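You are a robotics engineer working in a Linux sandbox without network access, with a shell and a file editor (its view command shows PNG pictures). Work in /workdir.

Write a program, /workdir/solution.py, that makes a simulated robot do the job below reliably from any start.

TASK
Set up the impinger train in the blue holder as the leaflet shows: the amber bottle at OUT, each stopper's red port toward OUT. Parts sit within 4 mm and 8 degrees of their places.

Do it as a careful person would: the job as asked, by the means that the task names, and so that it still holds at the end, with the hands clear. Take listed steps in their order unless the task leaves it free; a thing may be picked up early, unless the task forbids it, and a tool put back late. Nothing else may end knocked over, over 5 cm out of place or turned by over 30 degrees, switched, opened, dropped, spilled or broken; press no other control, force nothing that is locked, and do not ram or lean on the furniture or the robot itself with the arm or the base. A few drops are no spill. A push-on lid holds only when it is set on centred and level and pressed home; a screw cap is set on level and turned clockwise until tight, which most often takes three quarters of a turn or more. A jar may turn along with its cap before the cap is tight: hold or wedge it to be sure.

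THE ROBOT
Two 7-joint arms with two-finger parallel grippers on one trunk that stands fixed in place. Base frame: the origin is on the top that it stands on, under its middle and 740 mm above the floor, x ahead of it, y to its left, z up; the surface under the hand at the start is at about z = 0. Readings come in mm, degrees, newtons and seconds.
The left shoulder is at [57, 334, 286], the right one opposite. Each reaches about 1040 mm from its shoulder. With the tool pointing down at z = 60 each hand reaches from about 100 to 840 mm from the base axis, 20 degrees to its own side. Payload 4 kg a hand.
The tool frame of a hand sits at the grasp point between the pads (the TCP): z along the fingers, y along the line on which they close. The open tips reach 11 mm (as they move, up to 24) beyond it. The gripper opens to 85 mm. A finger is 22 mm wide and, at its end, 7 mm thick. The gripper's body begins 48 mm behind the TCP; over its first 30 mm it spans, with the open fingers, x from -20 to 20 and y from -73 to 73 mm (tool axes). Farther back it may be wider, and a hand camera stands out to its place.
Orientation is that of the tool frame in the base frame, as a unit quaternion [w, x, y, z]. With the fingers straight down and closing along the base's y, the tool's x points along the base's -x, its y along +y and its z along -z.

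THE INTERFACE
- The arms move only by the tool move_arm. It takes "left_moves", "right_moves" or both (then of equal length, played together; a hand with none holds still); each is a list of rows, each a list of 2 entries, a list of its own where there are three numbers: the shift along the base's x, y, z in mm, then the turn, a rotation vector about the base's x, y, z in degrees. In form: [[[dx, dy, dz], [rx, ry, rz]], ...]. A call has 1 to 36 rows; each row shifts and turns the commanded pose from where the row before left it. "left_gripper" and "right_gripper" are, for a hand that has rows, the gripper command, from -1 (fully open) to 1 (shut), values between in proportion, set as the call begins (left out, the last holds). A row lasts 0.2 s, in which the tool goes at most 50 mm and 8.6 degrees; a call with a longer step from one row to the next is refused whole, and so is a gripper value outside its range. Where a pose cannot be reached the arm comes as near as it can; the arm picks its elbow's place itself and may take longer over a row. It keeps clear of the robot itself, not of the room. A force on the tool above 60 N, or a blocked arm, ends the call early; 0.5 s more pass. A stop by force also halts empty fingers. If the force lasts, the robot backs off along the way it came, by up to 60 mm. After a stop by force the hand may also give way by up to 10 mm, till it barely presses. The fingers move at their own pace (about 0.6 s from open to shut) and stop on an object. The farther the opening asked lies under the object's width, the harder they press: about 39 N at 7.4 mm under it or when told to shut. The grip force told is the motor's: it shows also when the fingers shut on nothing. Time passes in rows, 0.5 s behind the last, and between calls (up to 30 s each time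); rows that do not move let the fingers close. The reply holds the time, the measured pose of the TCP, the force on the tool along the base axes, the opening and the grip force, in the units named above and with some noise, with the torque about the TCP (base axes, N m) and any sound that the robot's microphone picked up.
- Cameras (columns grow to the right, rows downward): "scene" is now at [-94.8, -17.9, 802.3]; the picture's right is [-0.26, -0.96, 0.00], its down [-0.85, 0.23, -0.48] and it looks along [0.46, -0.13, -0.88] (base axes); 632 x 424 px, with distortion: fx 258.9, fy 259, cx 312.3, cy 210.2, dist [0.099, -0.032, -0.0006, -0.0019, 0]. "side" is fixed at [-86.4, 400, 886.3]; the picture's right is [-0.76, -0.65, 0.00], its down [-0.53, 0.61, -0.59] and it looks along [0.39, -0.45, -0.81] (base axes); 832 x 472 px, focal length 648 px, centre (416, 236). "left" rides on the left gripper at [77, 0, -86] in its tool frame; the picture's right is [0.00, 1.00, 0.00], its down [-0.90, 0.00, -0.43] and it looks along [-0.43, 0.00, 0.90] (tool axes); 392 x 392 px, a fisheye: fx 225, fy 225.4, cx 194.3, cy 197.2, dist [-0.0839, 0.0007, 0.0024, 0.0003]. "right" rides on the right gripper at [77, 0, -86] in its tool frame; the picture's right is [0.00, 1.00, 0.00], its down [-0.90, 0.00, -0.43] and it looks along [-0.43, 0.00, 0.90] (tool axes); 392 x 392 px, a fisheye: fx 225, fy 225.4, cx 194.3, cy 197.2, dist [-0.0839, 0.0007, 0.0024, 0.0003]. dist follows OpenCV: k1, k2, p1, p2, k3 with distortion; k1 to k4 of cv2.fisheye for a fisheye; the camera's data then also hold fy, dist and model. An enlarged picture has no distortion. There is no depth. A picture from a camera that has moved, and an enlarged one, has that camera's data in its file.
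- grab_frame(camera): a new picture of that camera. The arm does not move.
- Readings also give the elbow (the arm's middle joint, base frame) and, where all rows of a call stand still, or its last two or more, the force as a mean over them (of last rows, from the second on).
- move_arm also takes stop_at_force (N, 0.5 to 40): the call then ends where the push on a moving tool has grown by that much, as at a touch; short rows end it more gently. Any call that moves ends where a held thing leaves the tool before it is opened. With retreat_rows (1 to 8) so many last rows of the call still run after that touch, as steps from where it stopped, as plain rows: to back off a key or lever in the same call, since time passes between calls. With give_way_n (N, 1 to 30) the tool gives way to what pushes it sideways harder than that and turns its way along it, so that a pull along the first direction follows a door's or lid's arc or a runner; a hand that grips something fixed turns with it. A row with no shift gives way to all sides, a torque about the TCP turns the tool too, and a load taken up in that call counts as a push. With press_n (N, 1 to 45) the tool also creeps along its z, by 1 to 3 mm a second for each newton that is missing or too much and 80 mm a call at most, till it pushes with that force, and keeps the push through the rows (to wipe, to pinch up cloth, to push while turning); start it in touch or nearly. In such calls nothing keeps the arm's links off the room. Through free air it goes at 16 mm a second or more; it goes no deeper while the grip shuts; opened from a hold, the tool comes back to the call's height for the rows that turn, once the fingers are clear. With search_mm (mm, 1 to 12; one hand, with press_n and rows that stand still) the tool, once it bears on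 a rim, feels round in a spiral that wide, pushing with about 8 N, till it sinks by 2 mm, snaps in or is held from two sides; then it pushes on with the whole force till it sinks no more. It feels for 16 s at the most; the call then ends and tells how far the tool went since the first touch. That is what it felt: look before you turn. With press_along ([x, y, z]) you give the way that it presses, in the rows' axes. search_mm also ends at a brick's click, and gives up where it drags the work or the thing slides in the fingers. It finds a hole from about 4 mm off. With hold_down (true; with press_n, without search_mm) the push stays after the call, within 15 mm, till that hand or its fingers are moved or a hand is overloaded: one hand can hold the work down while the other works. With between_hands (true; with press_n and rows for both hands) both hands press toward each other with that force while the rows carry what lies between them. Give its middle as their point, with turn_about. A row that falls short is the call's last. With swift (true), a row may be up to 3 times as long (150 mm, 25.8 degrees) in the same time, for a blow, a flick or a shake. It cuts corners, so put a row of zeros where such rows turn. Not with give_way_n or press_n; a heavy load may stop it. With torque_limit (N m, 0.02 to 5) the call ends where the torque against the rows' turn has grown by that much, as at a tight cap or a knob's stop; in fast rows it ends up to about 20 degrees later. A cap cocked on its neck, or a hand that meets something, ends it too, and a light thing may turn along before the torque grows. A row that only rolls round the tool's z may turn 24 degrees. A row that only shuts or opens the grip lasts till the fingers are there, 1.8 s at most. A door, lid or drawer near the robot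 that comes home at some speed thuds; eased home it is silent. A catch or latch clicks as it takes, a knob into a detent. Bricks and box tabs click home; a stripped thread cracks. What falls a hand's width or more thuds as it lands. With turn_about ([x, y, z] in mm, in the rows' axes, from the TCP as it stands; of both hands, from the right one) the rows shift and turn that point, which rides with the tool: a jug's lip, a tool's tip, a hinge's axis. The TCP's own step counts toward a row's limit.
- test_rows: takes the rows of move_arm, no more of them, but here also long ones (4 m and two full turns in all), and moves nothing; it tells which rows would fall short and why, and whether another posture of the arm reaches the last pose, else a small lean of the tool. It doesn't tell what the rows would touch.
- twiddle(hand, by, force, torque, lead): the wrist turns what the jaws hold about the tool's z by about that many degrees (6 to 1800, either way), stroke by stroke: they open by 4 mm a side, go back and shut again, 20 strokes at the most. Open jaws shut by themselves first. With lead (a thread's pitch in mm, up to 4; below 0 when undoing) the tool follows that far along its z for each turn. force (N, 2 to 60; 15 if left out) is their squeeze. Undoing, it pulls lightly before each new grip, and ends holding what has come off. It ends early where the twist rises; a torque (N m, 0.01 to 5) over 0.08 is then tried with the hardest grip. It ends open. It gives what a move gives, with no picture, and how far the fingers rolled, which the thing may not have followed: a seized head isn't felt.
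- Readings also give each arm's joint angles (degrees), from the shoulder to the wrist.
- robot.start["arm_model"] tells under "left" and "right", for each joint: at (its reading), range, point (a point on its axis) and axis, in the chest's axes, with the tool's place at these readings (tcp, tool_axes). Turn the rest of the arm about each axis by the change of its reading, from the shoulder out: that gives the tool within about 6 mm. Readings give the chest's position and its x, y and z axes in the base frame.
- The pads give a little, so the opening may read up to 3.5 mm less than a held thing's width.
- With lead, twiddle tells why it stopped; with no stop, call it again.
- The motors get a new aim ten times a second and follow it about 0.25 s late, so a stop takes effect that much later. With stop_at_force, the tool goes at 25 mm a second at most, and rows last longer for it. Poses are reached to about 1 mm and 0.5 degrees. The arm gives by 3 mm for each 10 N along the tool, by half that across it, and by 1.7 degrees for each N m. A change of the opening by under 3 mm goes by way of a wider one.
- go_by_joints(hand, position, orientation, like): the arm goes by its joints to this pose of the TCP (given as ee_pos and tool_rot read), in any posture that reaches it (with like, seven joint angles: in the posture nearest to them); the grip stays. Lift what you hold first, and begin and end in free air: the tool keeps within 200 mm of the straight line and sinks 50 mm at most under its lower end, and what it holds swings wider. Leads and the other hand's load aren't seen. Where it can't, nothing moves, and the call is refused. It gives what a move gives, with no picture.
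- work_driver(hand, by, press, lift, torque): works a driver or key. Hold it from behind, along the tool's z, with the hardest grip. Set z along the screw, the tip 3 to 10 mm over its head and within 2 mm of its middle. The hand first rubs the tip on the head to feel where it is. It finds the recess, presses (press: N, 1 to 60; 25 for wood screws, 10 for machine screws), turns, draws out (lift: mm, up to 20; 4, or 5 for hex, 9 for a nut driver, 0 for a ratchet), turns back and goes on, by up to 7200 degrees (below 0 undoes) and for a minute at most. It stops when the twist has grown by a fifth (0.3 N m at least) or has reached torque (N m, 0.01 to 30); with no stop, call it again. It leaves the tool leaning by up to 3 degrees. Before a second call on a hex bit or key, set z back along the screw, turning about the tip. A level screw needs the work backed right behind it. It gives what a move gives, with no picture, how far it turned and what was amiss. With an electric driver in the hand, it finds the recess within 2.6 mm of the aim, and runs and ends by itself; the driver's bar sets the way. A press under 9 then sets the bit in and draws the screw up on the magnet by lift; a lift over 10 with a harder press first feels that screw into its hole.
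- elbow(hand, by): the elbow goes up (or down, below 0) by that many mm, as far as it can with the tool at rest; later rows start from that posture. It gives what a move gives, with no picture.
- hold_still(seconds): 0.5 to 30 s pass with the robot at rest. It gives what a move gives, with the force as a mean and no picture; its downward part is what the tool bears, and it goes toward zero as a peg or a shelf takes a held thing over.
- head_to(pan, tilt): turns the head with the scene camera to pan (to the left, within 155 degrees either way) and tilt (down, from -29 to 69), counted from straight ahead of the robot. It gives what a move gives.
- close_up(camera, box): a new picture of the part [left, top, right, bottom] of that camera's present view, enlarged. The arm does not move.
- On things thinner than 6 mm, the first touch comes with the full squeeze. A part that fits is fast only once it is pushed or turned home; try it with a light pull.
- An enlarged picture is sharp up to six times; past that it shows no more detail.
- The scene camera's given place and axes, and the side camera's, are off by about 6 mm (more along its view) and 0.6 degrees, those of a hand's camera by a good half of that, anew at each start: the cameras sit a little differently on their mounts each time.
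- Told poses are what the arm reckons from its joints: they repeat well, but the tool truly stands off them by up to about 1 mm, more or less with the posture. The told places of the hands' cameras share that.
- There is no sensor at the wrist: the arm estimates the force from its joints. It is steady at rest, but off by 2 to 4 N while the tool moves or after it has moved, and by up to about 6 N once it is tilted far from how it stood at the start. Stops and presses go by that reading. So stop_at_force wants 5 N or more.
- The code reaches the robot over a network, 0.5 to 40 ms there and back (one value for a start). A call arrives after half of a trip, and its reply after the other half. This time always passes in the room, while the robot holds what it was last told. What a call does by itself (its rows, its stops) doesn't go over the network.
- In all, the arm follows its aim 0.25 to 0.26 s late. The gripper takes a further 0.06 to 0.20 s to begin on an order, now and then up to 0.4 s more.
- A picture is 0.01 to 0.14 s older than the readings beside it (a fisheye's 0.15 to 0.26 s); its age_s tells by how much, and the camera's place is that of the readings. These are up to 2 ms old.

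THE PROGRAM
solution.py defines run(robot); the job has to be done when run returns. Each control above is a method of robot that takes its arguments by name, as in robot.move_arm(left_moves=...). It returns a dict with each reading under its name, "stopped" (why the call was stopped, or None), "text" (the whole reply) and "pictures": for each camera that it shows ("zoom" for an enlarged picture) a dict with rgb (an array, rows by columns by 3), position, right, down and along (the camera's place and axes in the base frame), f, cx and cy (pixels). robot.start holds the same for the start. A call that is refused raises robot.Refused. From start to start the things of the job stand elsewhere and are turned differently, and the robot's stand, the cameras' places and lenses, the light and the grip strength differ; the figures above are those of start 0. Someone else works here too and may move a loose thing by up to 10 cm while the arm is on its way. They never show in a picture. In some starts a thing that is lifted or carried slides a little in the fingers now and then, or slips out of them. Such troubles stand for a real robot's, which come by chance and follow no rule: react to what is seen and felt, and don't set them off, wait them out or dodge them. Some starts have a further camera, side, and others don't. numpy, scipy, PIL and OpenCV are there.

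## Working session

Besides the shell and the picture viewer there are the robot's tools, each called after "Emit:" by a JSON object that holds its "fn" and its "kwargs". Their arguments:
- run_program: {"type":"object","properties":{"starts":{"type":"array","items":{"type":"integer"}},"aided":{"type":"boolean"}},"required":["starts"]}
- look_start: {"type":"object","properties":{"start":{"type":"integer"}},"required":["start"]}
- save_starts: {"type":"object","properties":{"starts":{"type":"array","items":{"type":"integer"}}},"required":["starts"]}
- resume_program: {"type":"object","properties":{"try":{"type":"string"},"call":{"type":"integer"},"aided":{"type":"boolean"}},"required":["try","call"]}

Start 0 reads:
t: 0.0
left_ee_pos: [399.7, 227.7, 346.9]
left_tool_rot: [0.0, -0.001, 1.0, 0.0]
left_ft_force: [0.0, 0.0, 0.0]
left_moment: [0.0, 0.0, 0.0]
left_width: 85.1
left_grip_force: 0.1
left_joint angles: [-40.5, 34.4, -97.0, 91.2, 34.2, 92.9, 124.0]
left_elbow: [229.1, 491.1, 636.2]
right_ee_pos: [441.1, -130.5, 310.5]
right_tool_rot: [0.0, -0.001, 1.0, 0.0]
right_ft_force: [0.0, 0.0, 0.0]
right_moment: [0.0, 0.0, 0.0]
right_width: 85.1
right_grip_force: 0.1
right_joint angles: [2.2, 20.9, -36.4, 84.5, 12.4, 78.7, 140.8]
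right_elbow: [206.9, -330.9, 680.0]
chest position: [-0.0, 0.0, 285.7]
chest axes: [[1.0, 0.0004, 0.0], [-0.0004, 1.0, 0.0], [0.0, 0.0, 1.0]]
head pan, tilt: [-15.4, 61.6]
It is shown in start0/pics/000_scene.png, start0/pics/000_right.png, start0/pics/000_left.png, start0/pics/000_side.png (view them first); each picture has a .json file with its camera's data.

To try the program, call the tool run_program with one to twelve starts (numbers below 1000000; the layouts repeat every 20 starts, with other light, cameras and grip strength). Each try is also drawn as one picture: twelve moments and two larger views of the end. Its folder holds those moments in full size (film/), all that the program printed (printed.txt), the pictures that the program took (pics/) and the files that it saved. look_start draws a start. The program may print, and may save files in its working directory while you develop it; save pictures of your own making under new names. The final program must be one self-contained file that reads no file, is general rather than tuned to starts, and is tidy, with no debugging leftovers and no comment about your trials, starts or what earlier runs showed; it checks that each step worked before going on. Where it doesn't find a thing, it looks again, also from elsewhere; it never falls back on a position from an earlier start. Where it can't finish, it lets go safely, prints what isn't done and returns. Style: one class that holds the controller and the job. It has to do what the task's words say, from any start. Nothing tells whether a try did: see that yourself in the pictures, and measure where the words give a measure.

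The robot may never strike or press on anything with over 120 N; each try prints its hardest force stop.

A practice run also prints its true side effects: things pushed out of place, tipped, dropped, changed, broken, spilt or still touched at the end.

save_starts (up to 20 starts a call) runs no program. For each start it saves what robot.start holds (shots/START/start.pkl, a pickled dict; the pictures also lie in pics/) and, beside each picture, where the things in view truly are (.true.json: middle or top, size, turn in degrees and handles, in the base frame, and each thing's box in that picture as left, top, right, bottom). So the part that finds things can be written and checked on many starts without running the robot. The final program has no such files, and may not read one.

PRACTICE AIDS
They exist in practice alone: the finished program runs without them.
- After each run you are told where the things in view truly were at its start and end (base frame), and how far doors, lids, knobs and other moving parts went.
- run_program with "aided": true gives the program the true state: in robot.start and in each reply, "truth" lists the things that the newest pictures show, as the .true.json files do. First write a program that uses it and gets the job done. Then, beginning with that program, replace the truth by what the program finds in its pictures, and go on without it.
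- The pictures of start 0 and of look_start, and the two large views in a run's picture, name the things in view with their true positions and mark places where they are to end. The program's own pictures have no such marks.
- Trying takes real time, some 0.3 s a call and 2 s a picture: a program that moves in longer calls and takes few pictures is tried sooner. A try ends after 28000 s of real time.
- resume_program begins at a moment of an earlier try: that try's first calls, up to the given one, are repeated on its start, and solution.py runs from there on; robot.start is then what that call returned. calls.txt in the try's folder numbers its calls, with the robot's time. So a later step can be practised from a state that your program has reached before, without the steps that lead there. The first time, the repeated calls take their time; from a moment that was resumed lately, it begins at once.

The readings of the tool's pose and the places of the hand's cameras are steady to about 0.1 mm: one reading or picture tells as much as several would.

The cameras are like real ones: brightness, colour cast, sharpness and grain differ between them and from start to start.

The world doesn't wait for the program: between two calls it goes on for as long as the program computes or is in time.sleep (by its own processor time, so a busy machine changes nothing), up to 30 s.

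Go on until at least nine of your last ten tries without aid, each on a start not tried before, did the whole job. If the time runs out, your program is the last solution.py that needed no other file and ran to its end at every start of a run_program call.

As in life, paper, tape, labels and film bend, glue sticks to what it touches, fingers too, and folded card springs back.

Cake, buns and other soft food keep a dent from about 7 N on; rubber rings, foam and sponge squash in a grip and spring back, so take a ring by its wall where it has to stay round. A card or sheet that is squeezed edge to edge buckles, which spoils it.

```bash
cd /workdir; ls -laR . | head -50; for f in start0/pics/*.json; do echo $f; cat $f; echo; done; nproc; free -g; python3 -c "import cv2, scipy, numpy; print(cv2.__version__, scipy.__version__, numpy.__version__)"
```

```text
.:
total 16
drwxr-xr-x  4 agent agent 4096 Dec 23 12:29 .
drwxr-xr-x 22 root  root  4096 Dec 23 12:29 ..
drwxr-xr-x  2 agent agent 4096 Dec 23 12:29 pics
drwxr-xr-x  3 agent agent 4096 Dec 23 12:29 start0

./pics:
total 8
drwxr-xr-x 2 agent agent 4096 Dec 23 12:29 .
drwxr-xr-x 4 agent agent 4096 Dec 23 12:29 ..

./start0:
total 12
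drwxr-xr-x 3 agent agent 4096 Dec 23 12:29 .
drwxr-xr-x 4 agent agent 4096 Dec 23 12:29 ..
drwxr-xr-x 2 agent agent 4096 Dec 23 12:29 pics

./start0/pics:
total 1468
drwxr-xr-x 2 agent agent   4096 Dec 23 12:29 .
drwxr-xr-x 3 agent agent   4096 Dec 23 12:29 ..
-rw-r--r-- 1 agent agent    268 Jan  1  1970 000_left.json
-rw-r--r-- 1 agent agent 228321 Jan  1  1970 000_left.png
-rw-r--r-- 1 agent agent    265 Jan  1  1970 000_right.json
-rw-r--r-- 1 agent agent 253839 Jan  1  1970 000_right.png
-rw-r--r-- 1 agent agent    274 Jan  1  1970 000_scene.json
-rw-r--r-- 1 agent agent 401607 Jan  1  1970 000_scene.png
-rw-r--r-- 1 agent agent    195 Jan  1  1970 000_side.json
-rw-r--r-- 1 agent agent 586595 Jan  1  1970 000_side.png
start0/pics/000_left.json
{"position": [323.1, 226.2, 432.4], "right": [-0.0016, 1.0, 0.0013], "down": [0.9024, 0.0009, 0.4309], "along": [0.4309, 0.0019, -0.9024], "f": 225.0, "cx": 194.3, "cy": 197.2, "fy": 225.4, "dist": [-0.0839, 0.0007, 0.0024, 0.0003], "model": "fisheye", "age_s": 0.208}
start0/pics/000_right.json
{"position": [364.7, -130.0, 397.2], "right": [-0.0009, 1.0, 0.0018], "down": [0.9027, 0.0, 0.4303], "along": [0.4303, 0.0021, -0.9027], "f": 225.0, "cx": 194.3, "cy": 197.2, "fy": 225.4, "dist": [-0.0839, 0.0007, 0.0024, 0.0003], "model": "fisheye", "age_s": 0.21}
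start0/pics/000_scene.json
{"position": [-94.8, -17.9, 802.3], "right": [-0.2646, -0.9644, 0.0], "down": [-0.8483, 0.2327, -0.4755], "along": [0.4586, -0.1258, -0.8797], "f": 258.9, "cx": 312.3, "cy": 210.2, "fy": 259.0, "dist": [0.099, -0.032, -0.0006, -0.0019, 0], "model": "radial", "age_s": 0.042}
start0/pics/000_side.json
{"position": [-86.4, 400.0, 886.3], "right": [-0.7572, -0.6532, 0.0], "down": [-0.5273, 0.6112, -0.5903], "along": [0.3856, -0.447, -0.8072], "f": 648.4, "cx": 416.0, "cy": 236.0, "age_s": 0.038}
2
               total        used        free      shared  buff/cache   available
Mem:               3           0           3           0           0           3
Swap:              0           0           0
4.12.0 1.16.1 2.3.5
```

View /workdir/start0/pics/000_scene.png

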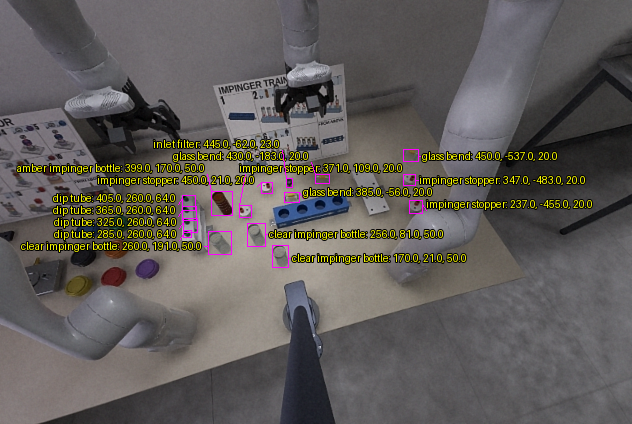

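View /workdir/start0/pics/000_right.png

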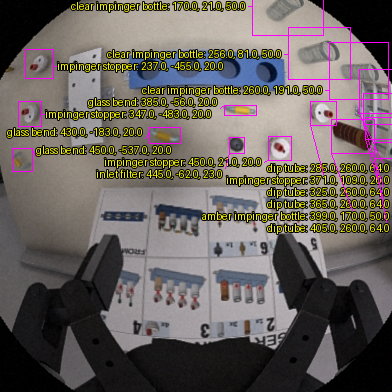

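View /workdir/start0/pics/000_left.png

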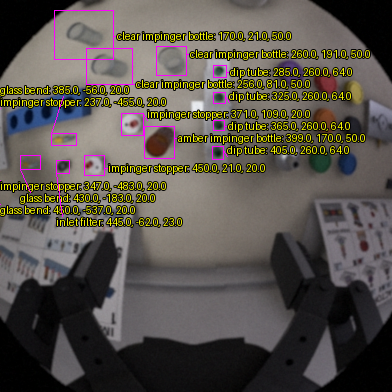

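View /workdir/start0/pics/000_side.png

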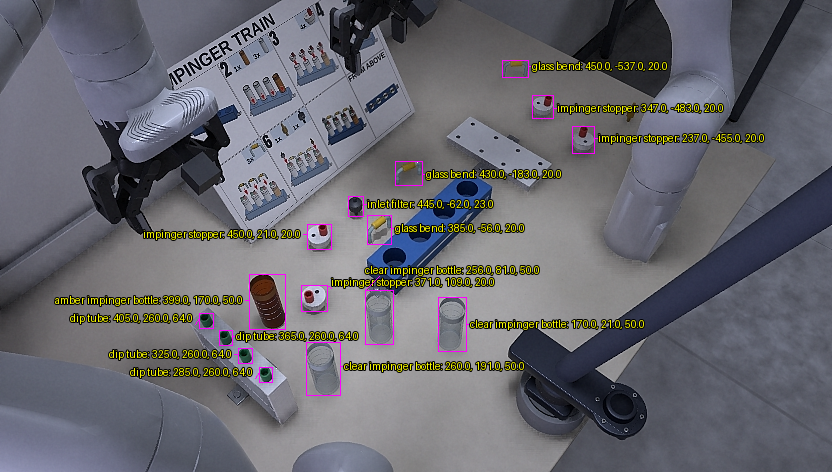

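Emit:
{"fn": "save_starts", "kwargs": {"starts": [0,1,2,3,4,5,6,7,8,9,10,11,12,13,14,15,16,17,18,19]}}

```text
shots/0: start.pkl, pics/000_scene.true.json, pics/000_right.true.json, pics/000_left.true.json, pics/000_side.true.json
shots/1: start.pkl, pics/000_scene.true.json, pics/000_right.true.json, pics/000_left.true.json, pics/000_side.true.json
shots/2: start.pkl, pics/000_scene.true.json, pics/000_right.true.json, pics/000_left.true.json, pics/000_side.true.json
shots/3: start.pkl, pics/000_scene.true.json, pics/000_right.true.json, pics/000_left.true.json, pics/000_side.true.json
shots/4: start.pkl, pics/000_scene.true.json, pics/000_right.true.json, pics/000_left.true.json, pics/000_side.true.json
shots/5: start.pkl, pics/000_scene.true.json, pics/000_right.true.json, pics/000_left.true.json, pics/000_side.true.json
shots/6: start.pkl, pics/000_scene.true.json, pics/000_right.true.json, pics/000_left.true.json, pics/000_side.true.json
shots/7: start.pkl, pics/000_scene.true.json, pics/000_right.true.json, pics/000_left.true.json, pics/000_side.true.json
shots/8: start.pkl, pics/000_scene.true.json, pics/000_right.true.json, pics/000_left.true.json, pics/000_side.true.json
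shots/9: start.pkl, pics/000_scene.true.json, pics/000_right.true.json, pics/000_left.true.json, pics/000_side.true.json
shots/10: start.pkl, pics/000_scene.true.json, pics/000_right.true.json, pics/000_left.true.json, pics/000_side.true.json
shots/11: start.pkl, pics/000_scene.true.json, pics/000_right.true.json, pics/000_left.true.json, pics/000_side.true.json
shots/12: start.pkl, pics/000_scene.true.json, pics/000_right.true.json, pics/000_left.true.json, pics/000_side.true.json
shots/13: start.pkl, pics/000_scene.true.json, pics/000_right.true.json, pics/000_left.true.json, pics/000_side.true.json
shots/14: start.pkl, pics/000_scene.true.json, pics/000_right.true.json, pics/000_left.true.json, pics/000_side.true.json
shots/15: start.pkl, pics/000_scene.true.json, pics/000_right.true.json, pics/000_left.true.json, pics/000_side.true.json
shots/16: start.pkl, pics/000_scene.true.json, pics/000_right.true.json, pics/000_left.true.json, pics/000_side.true.json
shots/17: start.pkl, pics/000_scene.true.json, pics/000_right.true.json, pics/000_left.true.json, pics/000_side.true.json
shots/18: start.pkl, pics/000_scene.true.json, pics/000_right.true.json, pics/000_left.true.json, pics/000_side.true.json
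shots/19: start.pkl, pics/000_scene.true.json, pics/000_right.true.json, pics/000_left.true.json, pics/000_side.true.json
```

```bash
cd /workdir; ls shots/0 shots/0/pics; cat shots/0/pics/000_scene.true.json; echo; python3 -c "
import pickle
d=pickle.load(open('shots/0/start.pkl','rb'))
for k,v in d.items():
    if k!='pictures': print(k, repr(v))
for k,v in d['pictures'].items(): print(k, {a:(b if a!='rgb' else b.shape) for a,b in v.items()})
"
```

```text
shots/0:
pics
start.pkl

shots/0/pics:
000_left.json
000_left.png
000_left.true.json
000_right.json
000_right.png
000_right.true.json
000_scene.json
000_scene.png
000_scene.true.json
000_side.json
000_side.png
000_side.true.json
{"time_s": 0.0, "things": [{"name": "clear impinger bottle", "centre": [170.0, 21.0, 50.0], "size": [36.0, 36.0, 100.0], "yaw": -149.0, "tilt": 0, "foot_top_z": [0.0, 100.0], "box": [272, 245, 288, 267]}, {"name": "impinger stopper", "centre": [450.0, 21.0, 20.0], "size": [38.0, 38.0, 40.0], "yaw": -122.0, "tilt": 0, "foot_top_z": [0.0, 40.0], "box": [261, 182, 272, 193]}, {"name": "dip tube", "centre": [285.0, 260.0, 64.0], "size": [14.0, 14.0, 116.0], "yaw": 90.0, "tilt": 0, "foot_top_z": [6.0, 122.0], "box": [183, 230, 191, 237]}, {"name": "clear impinger bottle", "centre": [260.0, 191.0, 50.0], "size": [36.0, 36.0, 100.0], "yaw": -116.0, "tilt": 0, "foot_top_z": [0.0, 100.0], "box": [208, 231, 231, 254]}, {"name": "impinger stopper", "centre": [371.0, 109.0, 20.0], "size": [38.0, 38.0, 40.0], "yaw": 95.0, "tilt": 0, "foot_top_z": [0.0, 40.0], "box": [239, 205, 251, 217]}, {"name": "dip tube", "centre": [325.0, 260.0, 64.0], "size": [14.0, 14.0, 116.0], "yaw": 90.0, "tilt": 0, "foot_top_z": [6.0, 122.0], "box": [183, 218, 197, 232]}, {"name": "clear impinger bottle", "centre": [256.0, 81.0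, 50.0], "size": [36.0, 36.0, 100.0], "yaw": 178.0, "tilt": 0, "foot_top_z": [0.0, 100.0], "box": [247, 223, 265, 246]}, {"name": "impinger stopper", "centre": [237.0, -455.0, 20.0], "size": [38.0, 38.0, 40.0], "yaw": -38.0, "tilt": 0, "foot_top_z": [0.0, 40.0], "box": [409, 200, 422, 213]}, {"name": "dip tube", "centre": [365.0, 260.0, 64.0], "size": [14.0, 14.0, 116.0], "yaw": 90.0, "tilt": 0, "foot_top_z": [6.0, 122.0], "box": [182, 206, 196, 220]}, {"name": "amber impinger bottle", "centre": [399.0, 170.0, 50.0], "size": [36.0, 36.0, 100.0], "yaw": 105.0, "tilt": 0, "foot_top_z": [0.0, 100.0], "box": [211, 191, 232, 215]}, {"name": "impinger stopper", "centre": [347.0, -483.0, 20.0], "size": [38.0, 38.0, 40.0], "yaw": -150.0, "tilt": 0, "foot_top_z": [0.0, 40.0], "box": [403, 174, 415, 185]}, {"name": "dip tube", "centre": [405.0, 260.0, 64.0], "size": [14.0, 14.0, 116.0], "yaw": 90.0, "tilt": 0, "foot_top_z": [6.0, 122.0], "box": [182, 195, 195, 210]}, {"name": "glass bend", "centre": [385.0, -56.0, 20.0], "size": [54.0, 12.0, 40.0], "yaw": 86.0, "tilt": 0, "foot_top_z": [0.0, 40.0], "box": [284, 192, 299, 202]}, {"name": "glass bend", "centre": [430.0, -183.0, 20.0], "size": [54.0, 12.0, 40.0], "yaw": -110.0, "tilt": 0, "foot_top_z": [0.0, 40.0], "box": [315, 174, 329, 183]}, {"name": "glass bend", "centre": [450.0, -537.0, 20.0], "size": [54.0, 12.0, 40.0], "yaw": -137.0, "tilt": 0, "foot_top_z": [0.0, 40.0], "box": [403, 149, 418, 161]}, {"name": "inlet filter", "centre": [445.0, -62.0, 23.0], "size": [23.0, 23.0, 46.0], "yaw": 58.0, "tilt": 0, "foot_top_z": [0.0, 46.0], "box": [286, 178, 292, 187]}]}
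stopped None
text 't: 0.0\nleft_ee_pos: [399.7, 227.7, 346.9]\nleft_tool_rot: [0.0, -0.001, 1.0, 0.0]\nleft_ft_force: [0.0, 0.0, 0.0]\nleft_moment: [0.0, 0.0, 0.0]\nleft_width: 85.1\nleft_grip_force: 0.1\nleft_joint angles: [-40.5, 34.4, -97.0, 91.2, 34.2, 92.9, 124.0]\nleft_elbow: [229.1, 491.1, 636.2]\nright_ee_pos: [441.1, -130.5, 310.5]\nright_tool_rot: [0.0, -0.001, 1.0, 0.0]\nright_ft_force: [0.0, 0.0, 0.0]\nright_moment: [0.0, 0.0, 0.0]\nright_width: 85.1\nright_grip_force: 0.1\nright_joint angles: [2.2, 20.9, -36.4, 84.5, 12.4, 78.7, 140.8]\nright_elbow: [206.9, -330.9, 680.0]\nchest position: [-0.0, 0.0, 285.7]\nchest axes: [[1.0, 0.0004, 0.0], [-0.0004, 1.0, 0.0], [0.0, 0.0, 1.0]]\nhead pan, tilt: [-15.4, 61.6]'
t 0.0
left_ee_pos [399.7, 227.7, 346.9]
left_tool_rot [0.0, -0.001, 1.0, 0.0]
left_ft_force [0.0, 0.0, 0.0]
left_moment [0.0, 0.0, 0.0]
left_width 85.1
left_grip_force 0.1
left_joint angles [-40.5, 34.4, -97.0, 91.2, 34.2, 92.9, 124.0]
left_elbow [229.1, 491.1, 636.2]
right_ee_pos [441.1, -130.5, 310.5]
right_tool_rot [0.0, -0.001, 1.0, 0.0]
right_ft_force [0.0, 0.0, 0.0]
right_moment [0.0, 0.0, 0.0]
right_width 85.1
right_grip_force 0.1
right_joint angles [2.2, 20.9, -36.4, 84.5, 12.4, 78.7, 140.8]
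right_elbow [206.9, -330.9, 680.0]
chest position [-0.0, 0.0, 285.7]
chest axes [[1.0, 0.0004, 0.0], [-0.0004, 1.0, 0.0], [0.0, 0.0, 1.0]]
head pan, tilt [-15.4, 61.6]
arm_model {'left': {'at': [-40.5, 34.42, -96.99, 91.17, 34.19, 92.93, 123.97], 'range': [[-175.0, 175.0], [-126.0, 126.0], [-175.0, 175.0], [2.0, 145.0], [-175.0, 175.0], [-117.0, 117.0], [-175.0, 175.0]], 'point': [[60.0, 330.0, -128.3], [56.5, 334.1, 0.0], [142.8, 416.2, 173.6], [228.8, 490.6, 350.7], [340.9, 315.4, 365.1], [400.0, 227.7, 370.6], [400.0, 227.5, 203.1]], 'axis': [[0.0, 0.0, -1.0], [-0.6495, 0.7604, 0.0], [0.4298, 0.3672, 0.8249], [0.7016, 0.4393, -0.5611], [0.5595, -0.8272, 0.0519], [0.8283, 0.5602, 0.0001], [0.0005, -0.0005, -1.0]], 'slides': [False, False, False, False, False, False, False], 'tcp': [400.0, 227.4, 61.1], 'tool_axes': [[-1.0, -0.0017, -0.0005], [-0.0017, 1.0, -0.0006], [0.0005, -0.0005, -1.0]]}, 'right': {'at': [2.23, 20.86, -36.39, 84.49, 12.43, 78.74, 140.8], 'range': [[-175.0, 175.0], [-126.0, 126.0], [-175.0, 175.0], [2.0, 145.0], [-175.0, 175.0], [-117.0, 117.0], [-175.0, 175.0]], 'point': [[60.0, -330.0, -128.3], [60.2, -335.4, 0.0], [135.3, -338.8, 196.6], [206.5, -330.9, 394.6], [361.0, -196.6, 355.1], [441.3, -130.7, 334.4], [441.1, -130.6, 166.9]], 'axis': [[0.0, 0.0, 1.0], [-0.0389, 0.9992, 0.0], [-0.3559, -0.0139, -0.9344], [-0.5853, 0.7828, 0.2113], [-0.7594, -0.6205, 0.1957], [-0.6327, 0.7744, 0.0001], [0.0005, 0.0002, 1.0]], 'slides': [False, False, False, False, False, False, False], 'tcp': [441.1, -130.6, 24.9], 'tool_axes': [[-1.0, -0.0009, 0.0005], [-0.0009, 1.0, -0.0002], [-0.0005, -0.0002, -1.0]]}}
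scene {'position': array([-94.8, -17.9, 802.3]), 'right': array([-0.2646, -0.9644,  0.    ]), 'down': array([-0.8483,  0.2327, -0.4755]), 'along': array([ 0.4586, -0.1258, -0.8797]), 'f': 258.9, 'cx': 312.3, 'cy': 210.2, 'fy': 259.0, 'dist': array([ 0.099 , -0.032 , -0.0006, -0.0019,  0.    ]), 'model': 'radial', 'age_s': 0.042, 'rgb': (424, 632, 3)}
right {'position': array([ 364.7, -130. ,  397.2]), 'right': array([-9.0e-04,  1.0e+00,  1.8e-03]), 'down': array([0.9027, 0.    , 0.4303]), 'along': array([ 0.4303,  0.0021, -0.9027]), 'f': 225.0, 'cx': 194.3, 'cy': 197.2, 'fy': 225.4, 'dist': array([-0.0839,  0.0007,  0.0024,  0.0003]), 'model': 'fisheye', 'age_s': 0.21, 'rgb': (392, 392, 3)}
left {'position': array([323.1, 226.2, 432.4]), 'right': array([-0.0016,  1.    ,  0.0013]), 'down': array([9.024e-01, 9.000e-04, 4.309e-01]), 'along': array([ 0.4309,  0.0019, -0.9024]), 'f': 225.0, 'cx': 194.3, 'cy': 197.2, 'fy': 225.4, 'dist': array([-0.0839,  0.0007,  0.0024,  0.0003]), 'model': 'fisheye', 'age_s': 0.208, 'rgb': (392, 392, 3)}
side {'position': array([-86.4, 400. , 886.3]), 'right': array([-0.7572, -0.6532,  0.    ]), 'down': array([-0.5273,  0.6112, -0.5903]), 'along': array([ 0.3856, -0.447 , -0.8072]), 'f': 648.4, 'cx': 416.0, 'cy': 236.0, 'age_s': 0.038, 'rgb': (472, 832, 3)}
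```

```bash
cd /workdir; mkdir -p tools tmp; python3 -c "
import pickle,json,glob,numpy as np
from PIL import Image
ims=[]
for s in range(20):
    d=pickle.load(open(f'shots/{s}/start.pkl','rb'))
    print(s, list(d['pictures']), d['left_ee_pos'], d['right_ee_pos'], d['chest position'], d['head pan, tilt'], d['pictures']['scene']['position'], d['pictures']['scene']['f'], d['pictures']['left']['f'], d['pictures']['left']['rgb'].shape)
    ims.append(d['pictures']['side']['rgb'])
for k in range(0,20,4):
    Image.fromarray(np.vstack([np.hstack(ims[k:k+2]),np.hstack(ims[k+2:k+4])])).save(f'tmp/side{k}.png')
"
cat > solution.py <<'EOF'
def run(robot):
    robot.close_up(camera="side", box=[160, 0, 430, 250])
    robot.close_up(camera="side", box=[340, 100, 580, 300])
    robot.close_up(camera="side", box=[180, 250, 420, 430])
    robot.close_up(camera="scene", box=[205, 55, 355, 175])
    robot.close_up(camera="right", box=[80, 180, 330, 350])
    robot.close_up(camera="right", box=[50, 30, 300, 180])
    print([m for m in dir(robot) if not m.startswith('_')])
EOF
```

```text
0 ['scene', 'right', 'left', 'side'] [399.7, 227.7, 346.9] [441.1, -130.5, 310.5] [-0.0, 0.0, 285.7] [-15.4, 61.6] [-94.8 -17.9 802.3] 258.9 225.0 (392, 392, 3)
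1 ['scene', 'right', 'left', 'side'] [459.3, -28.9, 362.3] [411.2, -485.6, 357.1] [-0.1, -0.1, 285.6] [-34.3, 59.0] [-101.5  -39.9  805.5] 303.6 225.0 (392, 392, 3)
2 ['scene', 'right', 'left', 'side'] [390.2, 438.5, 328.6] [375.9, 23.4, 327.8] [0.1, -0.1, 285.8] [-0.5, 61.2] [-9.180e+01 -6.000e-01  8.029e+02] 248.5 225.0 (392, 392, 3)
3 ['scene', 'right', 'left', 'side'] [451.0, -90.2, 285.4] [362.5, -461.8, 345.6] [-0.1, -0.1, 285.8] [-52.5, 54.3] [-113.6  -60.6  811.6] 266.3 225.0 (392, 392, 3)
4 ['scene', 'right', 'left', 'side'] [435.7, 641.0, 302.8] [376.5, 10.2, 328.2] [-0.1, -0.1, 285.8] [12.2, 64.1] [-97.1  13.6 799.4] 282.0 225.0 (392, 392, 3)
5 ['scene', 'right', 'left', 'side'] [372.4, -52.9, 257.0] [424.9, -546.1, 356.2] [-0.1, 0.0, 285.8] [-21.8, 63.0] [-98.9 -24.5 800.7] 294.0 225.0 (392, 392, 3)
6 ['scene', 'right', 'left', 'side'] [446.0, 113.7, 257.5] [383.2, -254.0, 357.4] [0.2, 0.3, 285.8] [-10.3, 64.9] [-97.7 -11.3 798.6] 270.9 225.0 (392, 392, 3)
7 ['scene', 'right', 'left', 'side'] [432.9, 155.5, 328.6] [480.6, -254.4, 261.8] [0.2, 0.1, 285.9] [-4.2, 61.7] [-92.7  -5.  802.3] 287.1 225.0 (392, 392, 3)
8 ['scene', 'right', 'left', 'side'] [476.0, 545.7, 298.8] [372.9, 43.3, 347.9] [0.1, -0.2, 285.9] [5.7, 64.2] [-96.1   6.4 799.4] 309.4 225.0 (392, 392, 3)
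9 ['scene', 'right', 'left', 'side'] [390.0, 378.4, 316.0] [375.0, -33.1, 355.3] [0.1, 0.0, 286.0] [9.9, 62.2] [-94.2  11.5 801.6] 302.5 225.0 (392, 392, 3)
10 ['scene', 'right', 'left', 'side'] [440.4, 133.8, 307.2] [377.3, -262.7, 343.3] [0.1, -0.1, 285.9] [-9.7, 61.9] [-93.8 -11.3 802. ] 288.2 225.0 (392, 392, 3)
11 ['scene', 'right', 'left', 'side'] [482.2, 251.2, 323.9] [452.4, -81.5, 305.0] [0.3, -0.0, 286.1] [5.8, 65.9] [-98.3   6.3 797.5] 265.5 225.0 (392, 392, 3)
12 ['scene', 'right', 'left', 'side'] [446.0, 605.6, 256.2] [372.2, 52.5, 278.5] [0.0, -0.2, 285.8] [10.2, 61.4] [-93.2  12.1 802.7] 314.6 225.0 (392, 392, 3)
13 ['scene', 'right', 'left', 'side'] [428.0, 167.8, 359.0] [491.5, -232.6, 297.1] [0.0, -0.1, 285.9] [-7.1, 60.8] [-91.9  -8.5 803.4] 287.8 225.0 (392, 392, 3)
14 ['scene', 'right', 'left', 'side'] [427.7, 170.0, 347.7] [432.0, -156.4, 338.0] [0.0, 0.0, 285.7] [-5.3, 66.1] [-98.6  -5.7 797.3] 278.4 225.0 (392, 392, 3)
15 ['scene', 'right', 'left', 'side'] [453.3, 299.7, 270.3] [453.7, -77.7, 318.7] [-0.0, 0.1, 285.6] [-8.4, 68.8] [-102.6   -8.5  794.5] 307.7 225.0 (392, 392, 3)
16 ['scene', 'right', 'left', 'side'] [448.8, 98.1, 294.9] [408.2, -212.1, 352.9] [0.0, -0.3, 286.0] [-21.8, 58.0] [-93.1 -26.8 806.8] 244.8 225.0 (392, 392, 3)
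17 ['scene', 'right', 'left', 'side'] [411.6, 204.8, 285.4] [428.5, -167.2, 344.1] [-0.0, 0.1, 285.9] [-11.8, 63.8] [-96.7 -13.2 799.8] 321.5 225.0 (392, 392, 3)
18 ['scene', 'right', 'left', 'side'] [519.5, 303.8, 262.2] [428.4, -165.8, 335.1] [0.1, -0.1, 285.6] [-9.4, 68.8] [-102.8   -9.5  794.5] 288.7 225.0 (392, 392, 3)
19 ['scene', 'right', 'left', 'side'] [411.1, 206.0, 335.5] [496.0, -222.4, 298.1] [0.0, -0.1, 285.8] [-4.8, 65.1] [-97.2  -5.4 798.4] 302.2 225.0 (392, 392, 3)
```

Emit:
{"fn": "run_program", "kwargs": {"starts": [0], "aided": true}}

```text
start 0: the program ran to its end; ended at 0 s after 6 calls; force stops 0; side effects: none; picture: runs/002_start0/film.png
truly, at the start (base frame, mm): clear impinger bottle middle [170.0, 21.0, 50.0], turned -149.0 degrees; impinger stopper middle [450.0, 21.0, 20.0], turned -122.0 degrees; dip tube middle [285.0, 260.0, 64.0], turned 90.0 degrees; clear impinger bottle middle [260.0, 191.0, 50.0], turned -116.0 degrees; impinger stopper middle [371.0, 109.0, 20.0], turned 95.0 degrees; dip tube middle [325.0, 260.0, 64.0], turned 90.0 degrees; clear impinger bottle middle [256.0, 81.0, 50.0], turned 178.0 degrees; impinger stopper middle [237.0, -455.0, 20.0], turned -38.0 degrees; dip tube middle [365.0, 260.0, 64.0], turned 90.0 degrees; amber impinger bottle middle [399.0, 170.0, 50.0], turned 105.0 degrees; impinger stopper middle [347.0, -483.0, 20.0], turned -150.0 degrees; dip tube middle [405.0, 260.0, 64.0], turned 90.0 degrees; glass bend middle [385.0, -56.0, 20.0], turned 86.0 degrees; glass bend middle [430.0, -183.0, 20.0], turned -110.0 degrees; glass bend middle [450.0, -537.0, 20.0], turned -137.0 degrees; inlet filter middle [445.0, -62.0, 23.0], turned 58.0 degrees
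truly, at the end (base frame, mm): clear impinger bottle middle [170.0, 21.0, 50.0], turned -149.0 degrees; impinger stopper middle [450.0, 21.0, 20.0], turned -122.0 degrees; dip tube middle [285.0, 260.0, 64.0], turned 90.0 degrees; clear impinger bottle middle [260.0, 191.0, 50.0], turned -116.0 degrees; impinger stopper middle [371.0, 109.0, 20.0], turned 95.0 degrees; dip tube middle [325.0, 260.0, 64.0], turned 90.0 degrees; clear impinger bottle middle [256.0, 81.0, 50.0], turned 178.0 degrees; impinger stopper middle [237.0, -455.0, 20.0], turned -38.0 degrees; dip tube middle [365.0, 260.0, 64.0], turned 90.0 degrees; amber impinger bottle middle [399.0, 170.0, 50.0], turned 105.0 degrees; impinger stopper middle [347.0, -483.0, 20.0], turned -150.0 degrees; dip tube middle [405.0, 260.0, 64.0], turned 90.0 degrees; glass bend middle [385.0, -56.0, 20.0], turned 86.0 degrees; glass bend middle [430.0, -183.0, 20.0], turned -110.0 degrees; glass bend middle [450.0, -537.0, 20.0], turned -137.0 degrees; inlet filter middle [445.0, -62.0, 23.0], turned 58.0 degrees
['Refused', 'start']
```

```bash
cd /workdir; ls -R runs | head -60; cat runs/002_start0/calls.txt; for f in runs/002_start0/pics/*zoom*.json; do cat $f; echo; done
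```

```text
runs:
002_start0

runs/002_start0:
calls.txt
film
film.png
pics
printed.txt
solution.py

runs/002_start0/film:
00_0s.png
01_0s.png
02_0s.png
03_0s.png
04_0s.png
05_0s.png
06_0s.png
07_0s.png
08_0s.png
09_0s.png
10_0s.png
11_0s.png

runs/002_start0/pics:
000_left.json
000_left.png
000_right.json
000_right.png
000_scene.json
000_scene.png
000_side.json
000_side.png
001_zoom.json
001_zoom.png
002_zoom.json
002_zoom.png
003_zoom.json
003_zoom.png
004_zoom.json
004_zoom.png
005_zoom.json
005_zoom.png
006_zoom.json
006_zoom.png
1 0.0 s close_up
2 0.1 s close_up
3 0.1 s close_up
4 0.1 s close_up
5 0.1 s close_up
6 0.1 s close_up
{"position": [-86.4, 400.0, 886.3], "right": [-0.7572, -0.6532, 0.0], "down": [-0.5273, 0.6112, -0.5903], "along": [0.3856, -0.447, -0.8072], "f": 1224.2, "cx": 644.4, "cy": 445.6, "age_s": 0.044}
{"position": [-86.4, 400.0, 886.3], "right": [-0.7572, -0.6532, 0.0], "down": [-0.5273, 0.6112, -0.5903], "along": [0.3856, -0.447, -0.8072], "f": 1530.2, "cx": 312.2, "cy": 321.0, "age_s": 0.021}
{"position": [-86.4, 400.0, 886.3], "right": [-0.7572, -0.6532, 0.0], "down": [-0.5273, 0.6112, -0.5903], "along": [0.3856, -0.447, -0.8072], "f": 1700.3, "cx": 720.2, "cy": -36.7, "age_s": 0.031}
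{"position": [-94.8, -17.9, 802.3], "right": [-0.2649, -0.9643, 0.0], "down": [-0.8483, 0.2331, -0.4755], "along": [0.4585, -0.126, -0.8797], "f": 941.9, "cx": 429.9, "cy": 546.8, "age_s": 0.022}
{"position": [364.6, -130.0, 397.2], "right": [-0.001, 1.0, 0.0023], "down": [0.9027, -0.0002, 0.4303], "along": [0.4303, 0.0025, -0.9027], "f": 221.6, "cx": 170.1, "cy": 81.3, "age_s": 0.199}
{"position": [364.6, -130.0, 397.2], "right": [-0.0009, 1.0, 0.0023], "down": [0.9027, -0.0002, 0.4304], "along": [0.4304, 0.0025, -0.9027], "f": 199.1, "cx": 243.8, "cy": 344.6, "age_s": 0.219}
```

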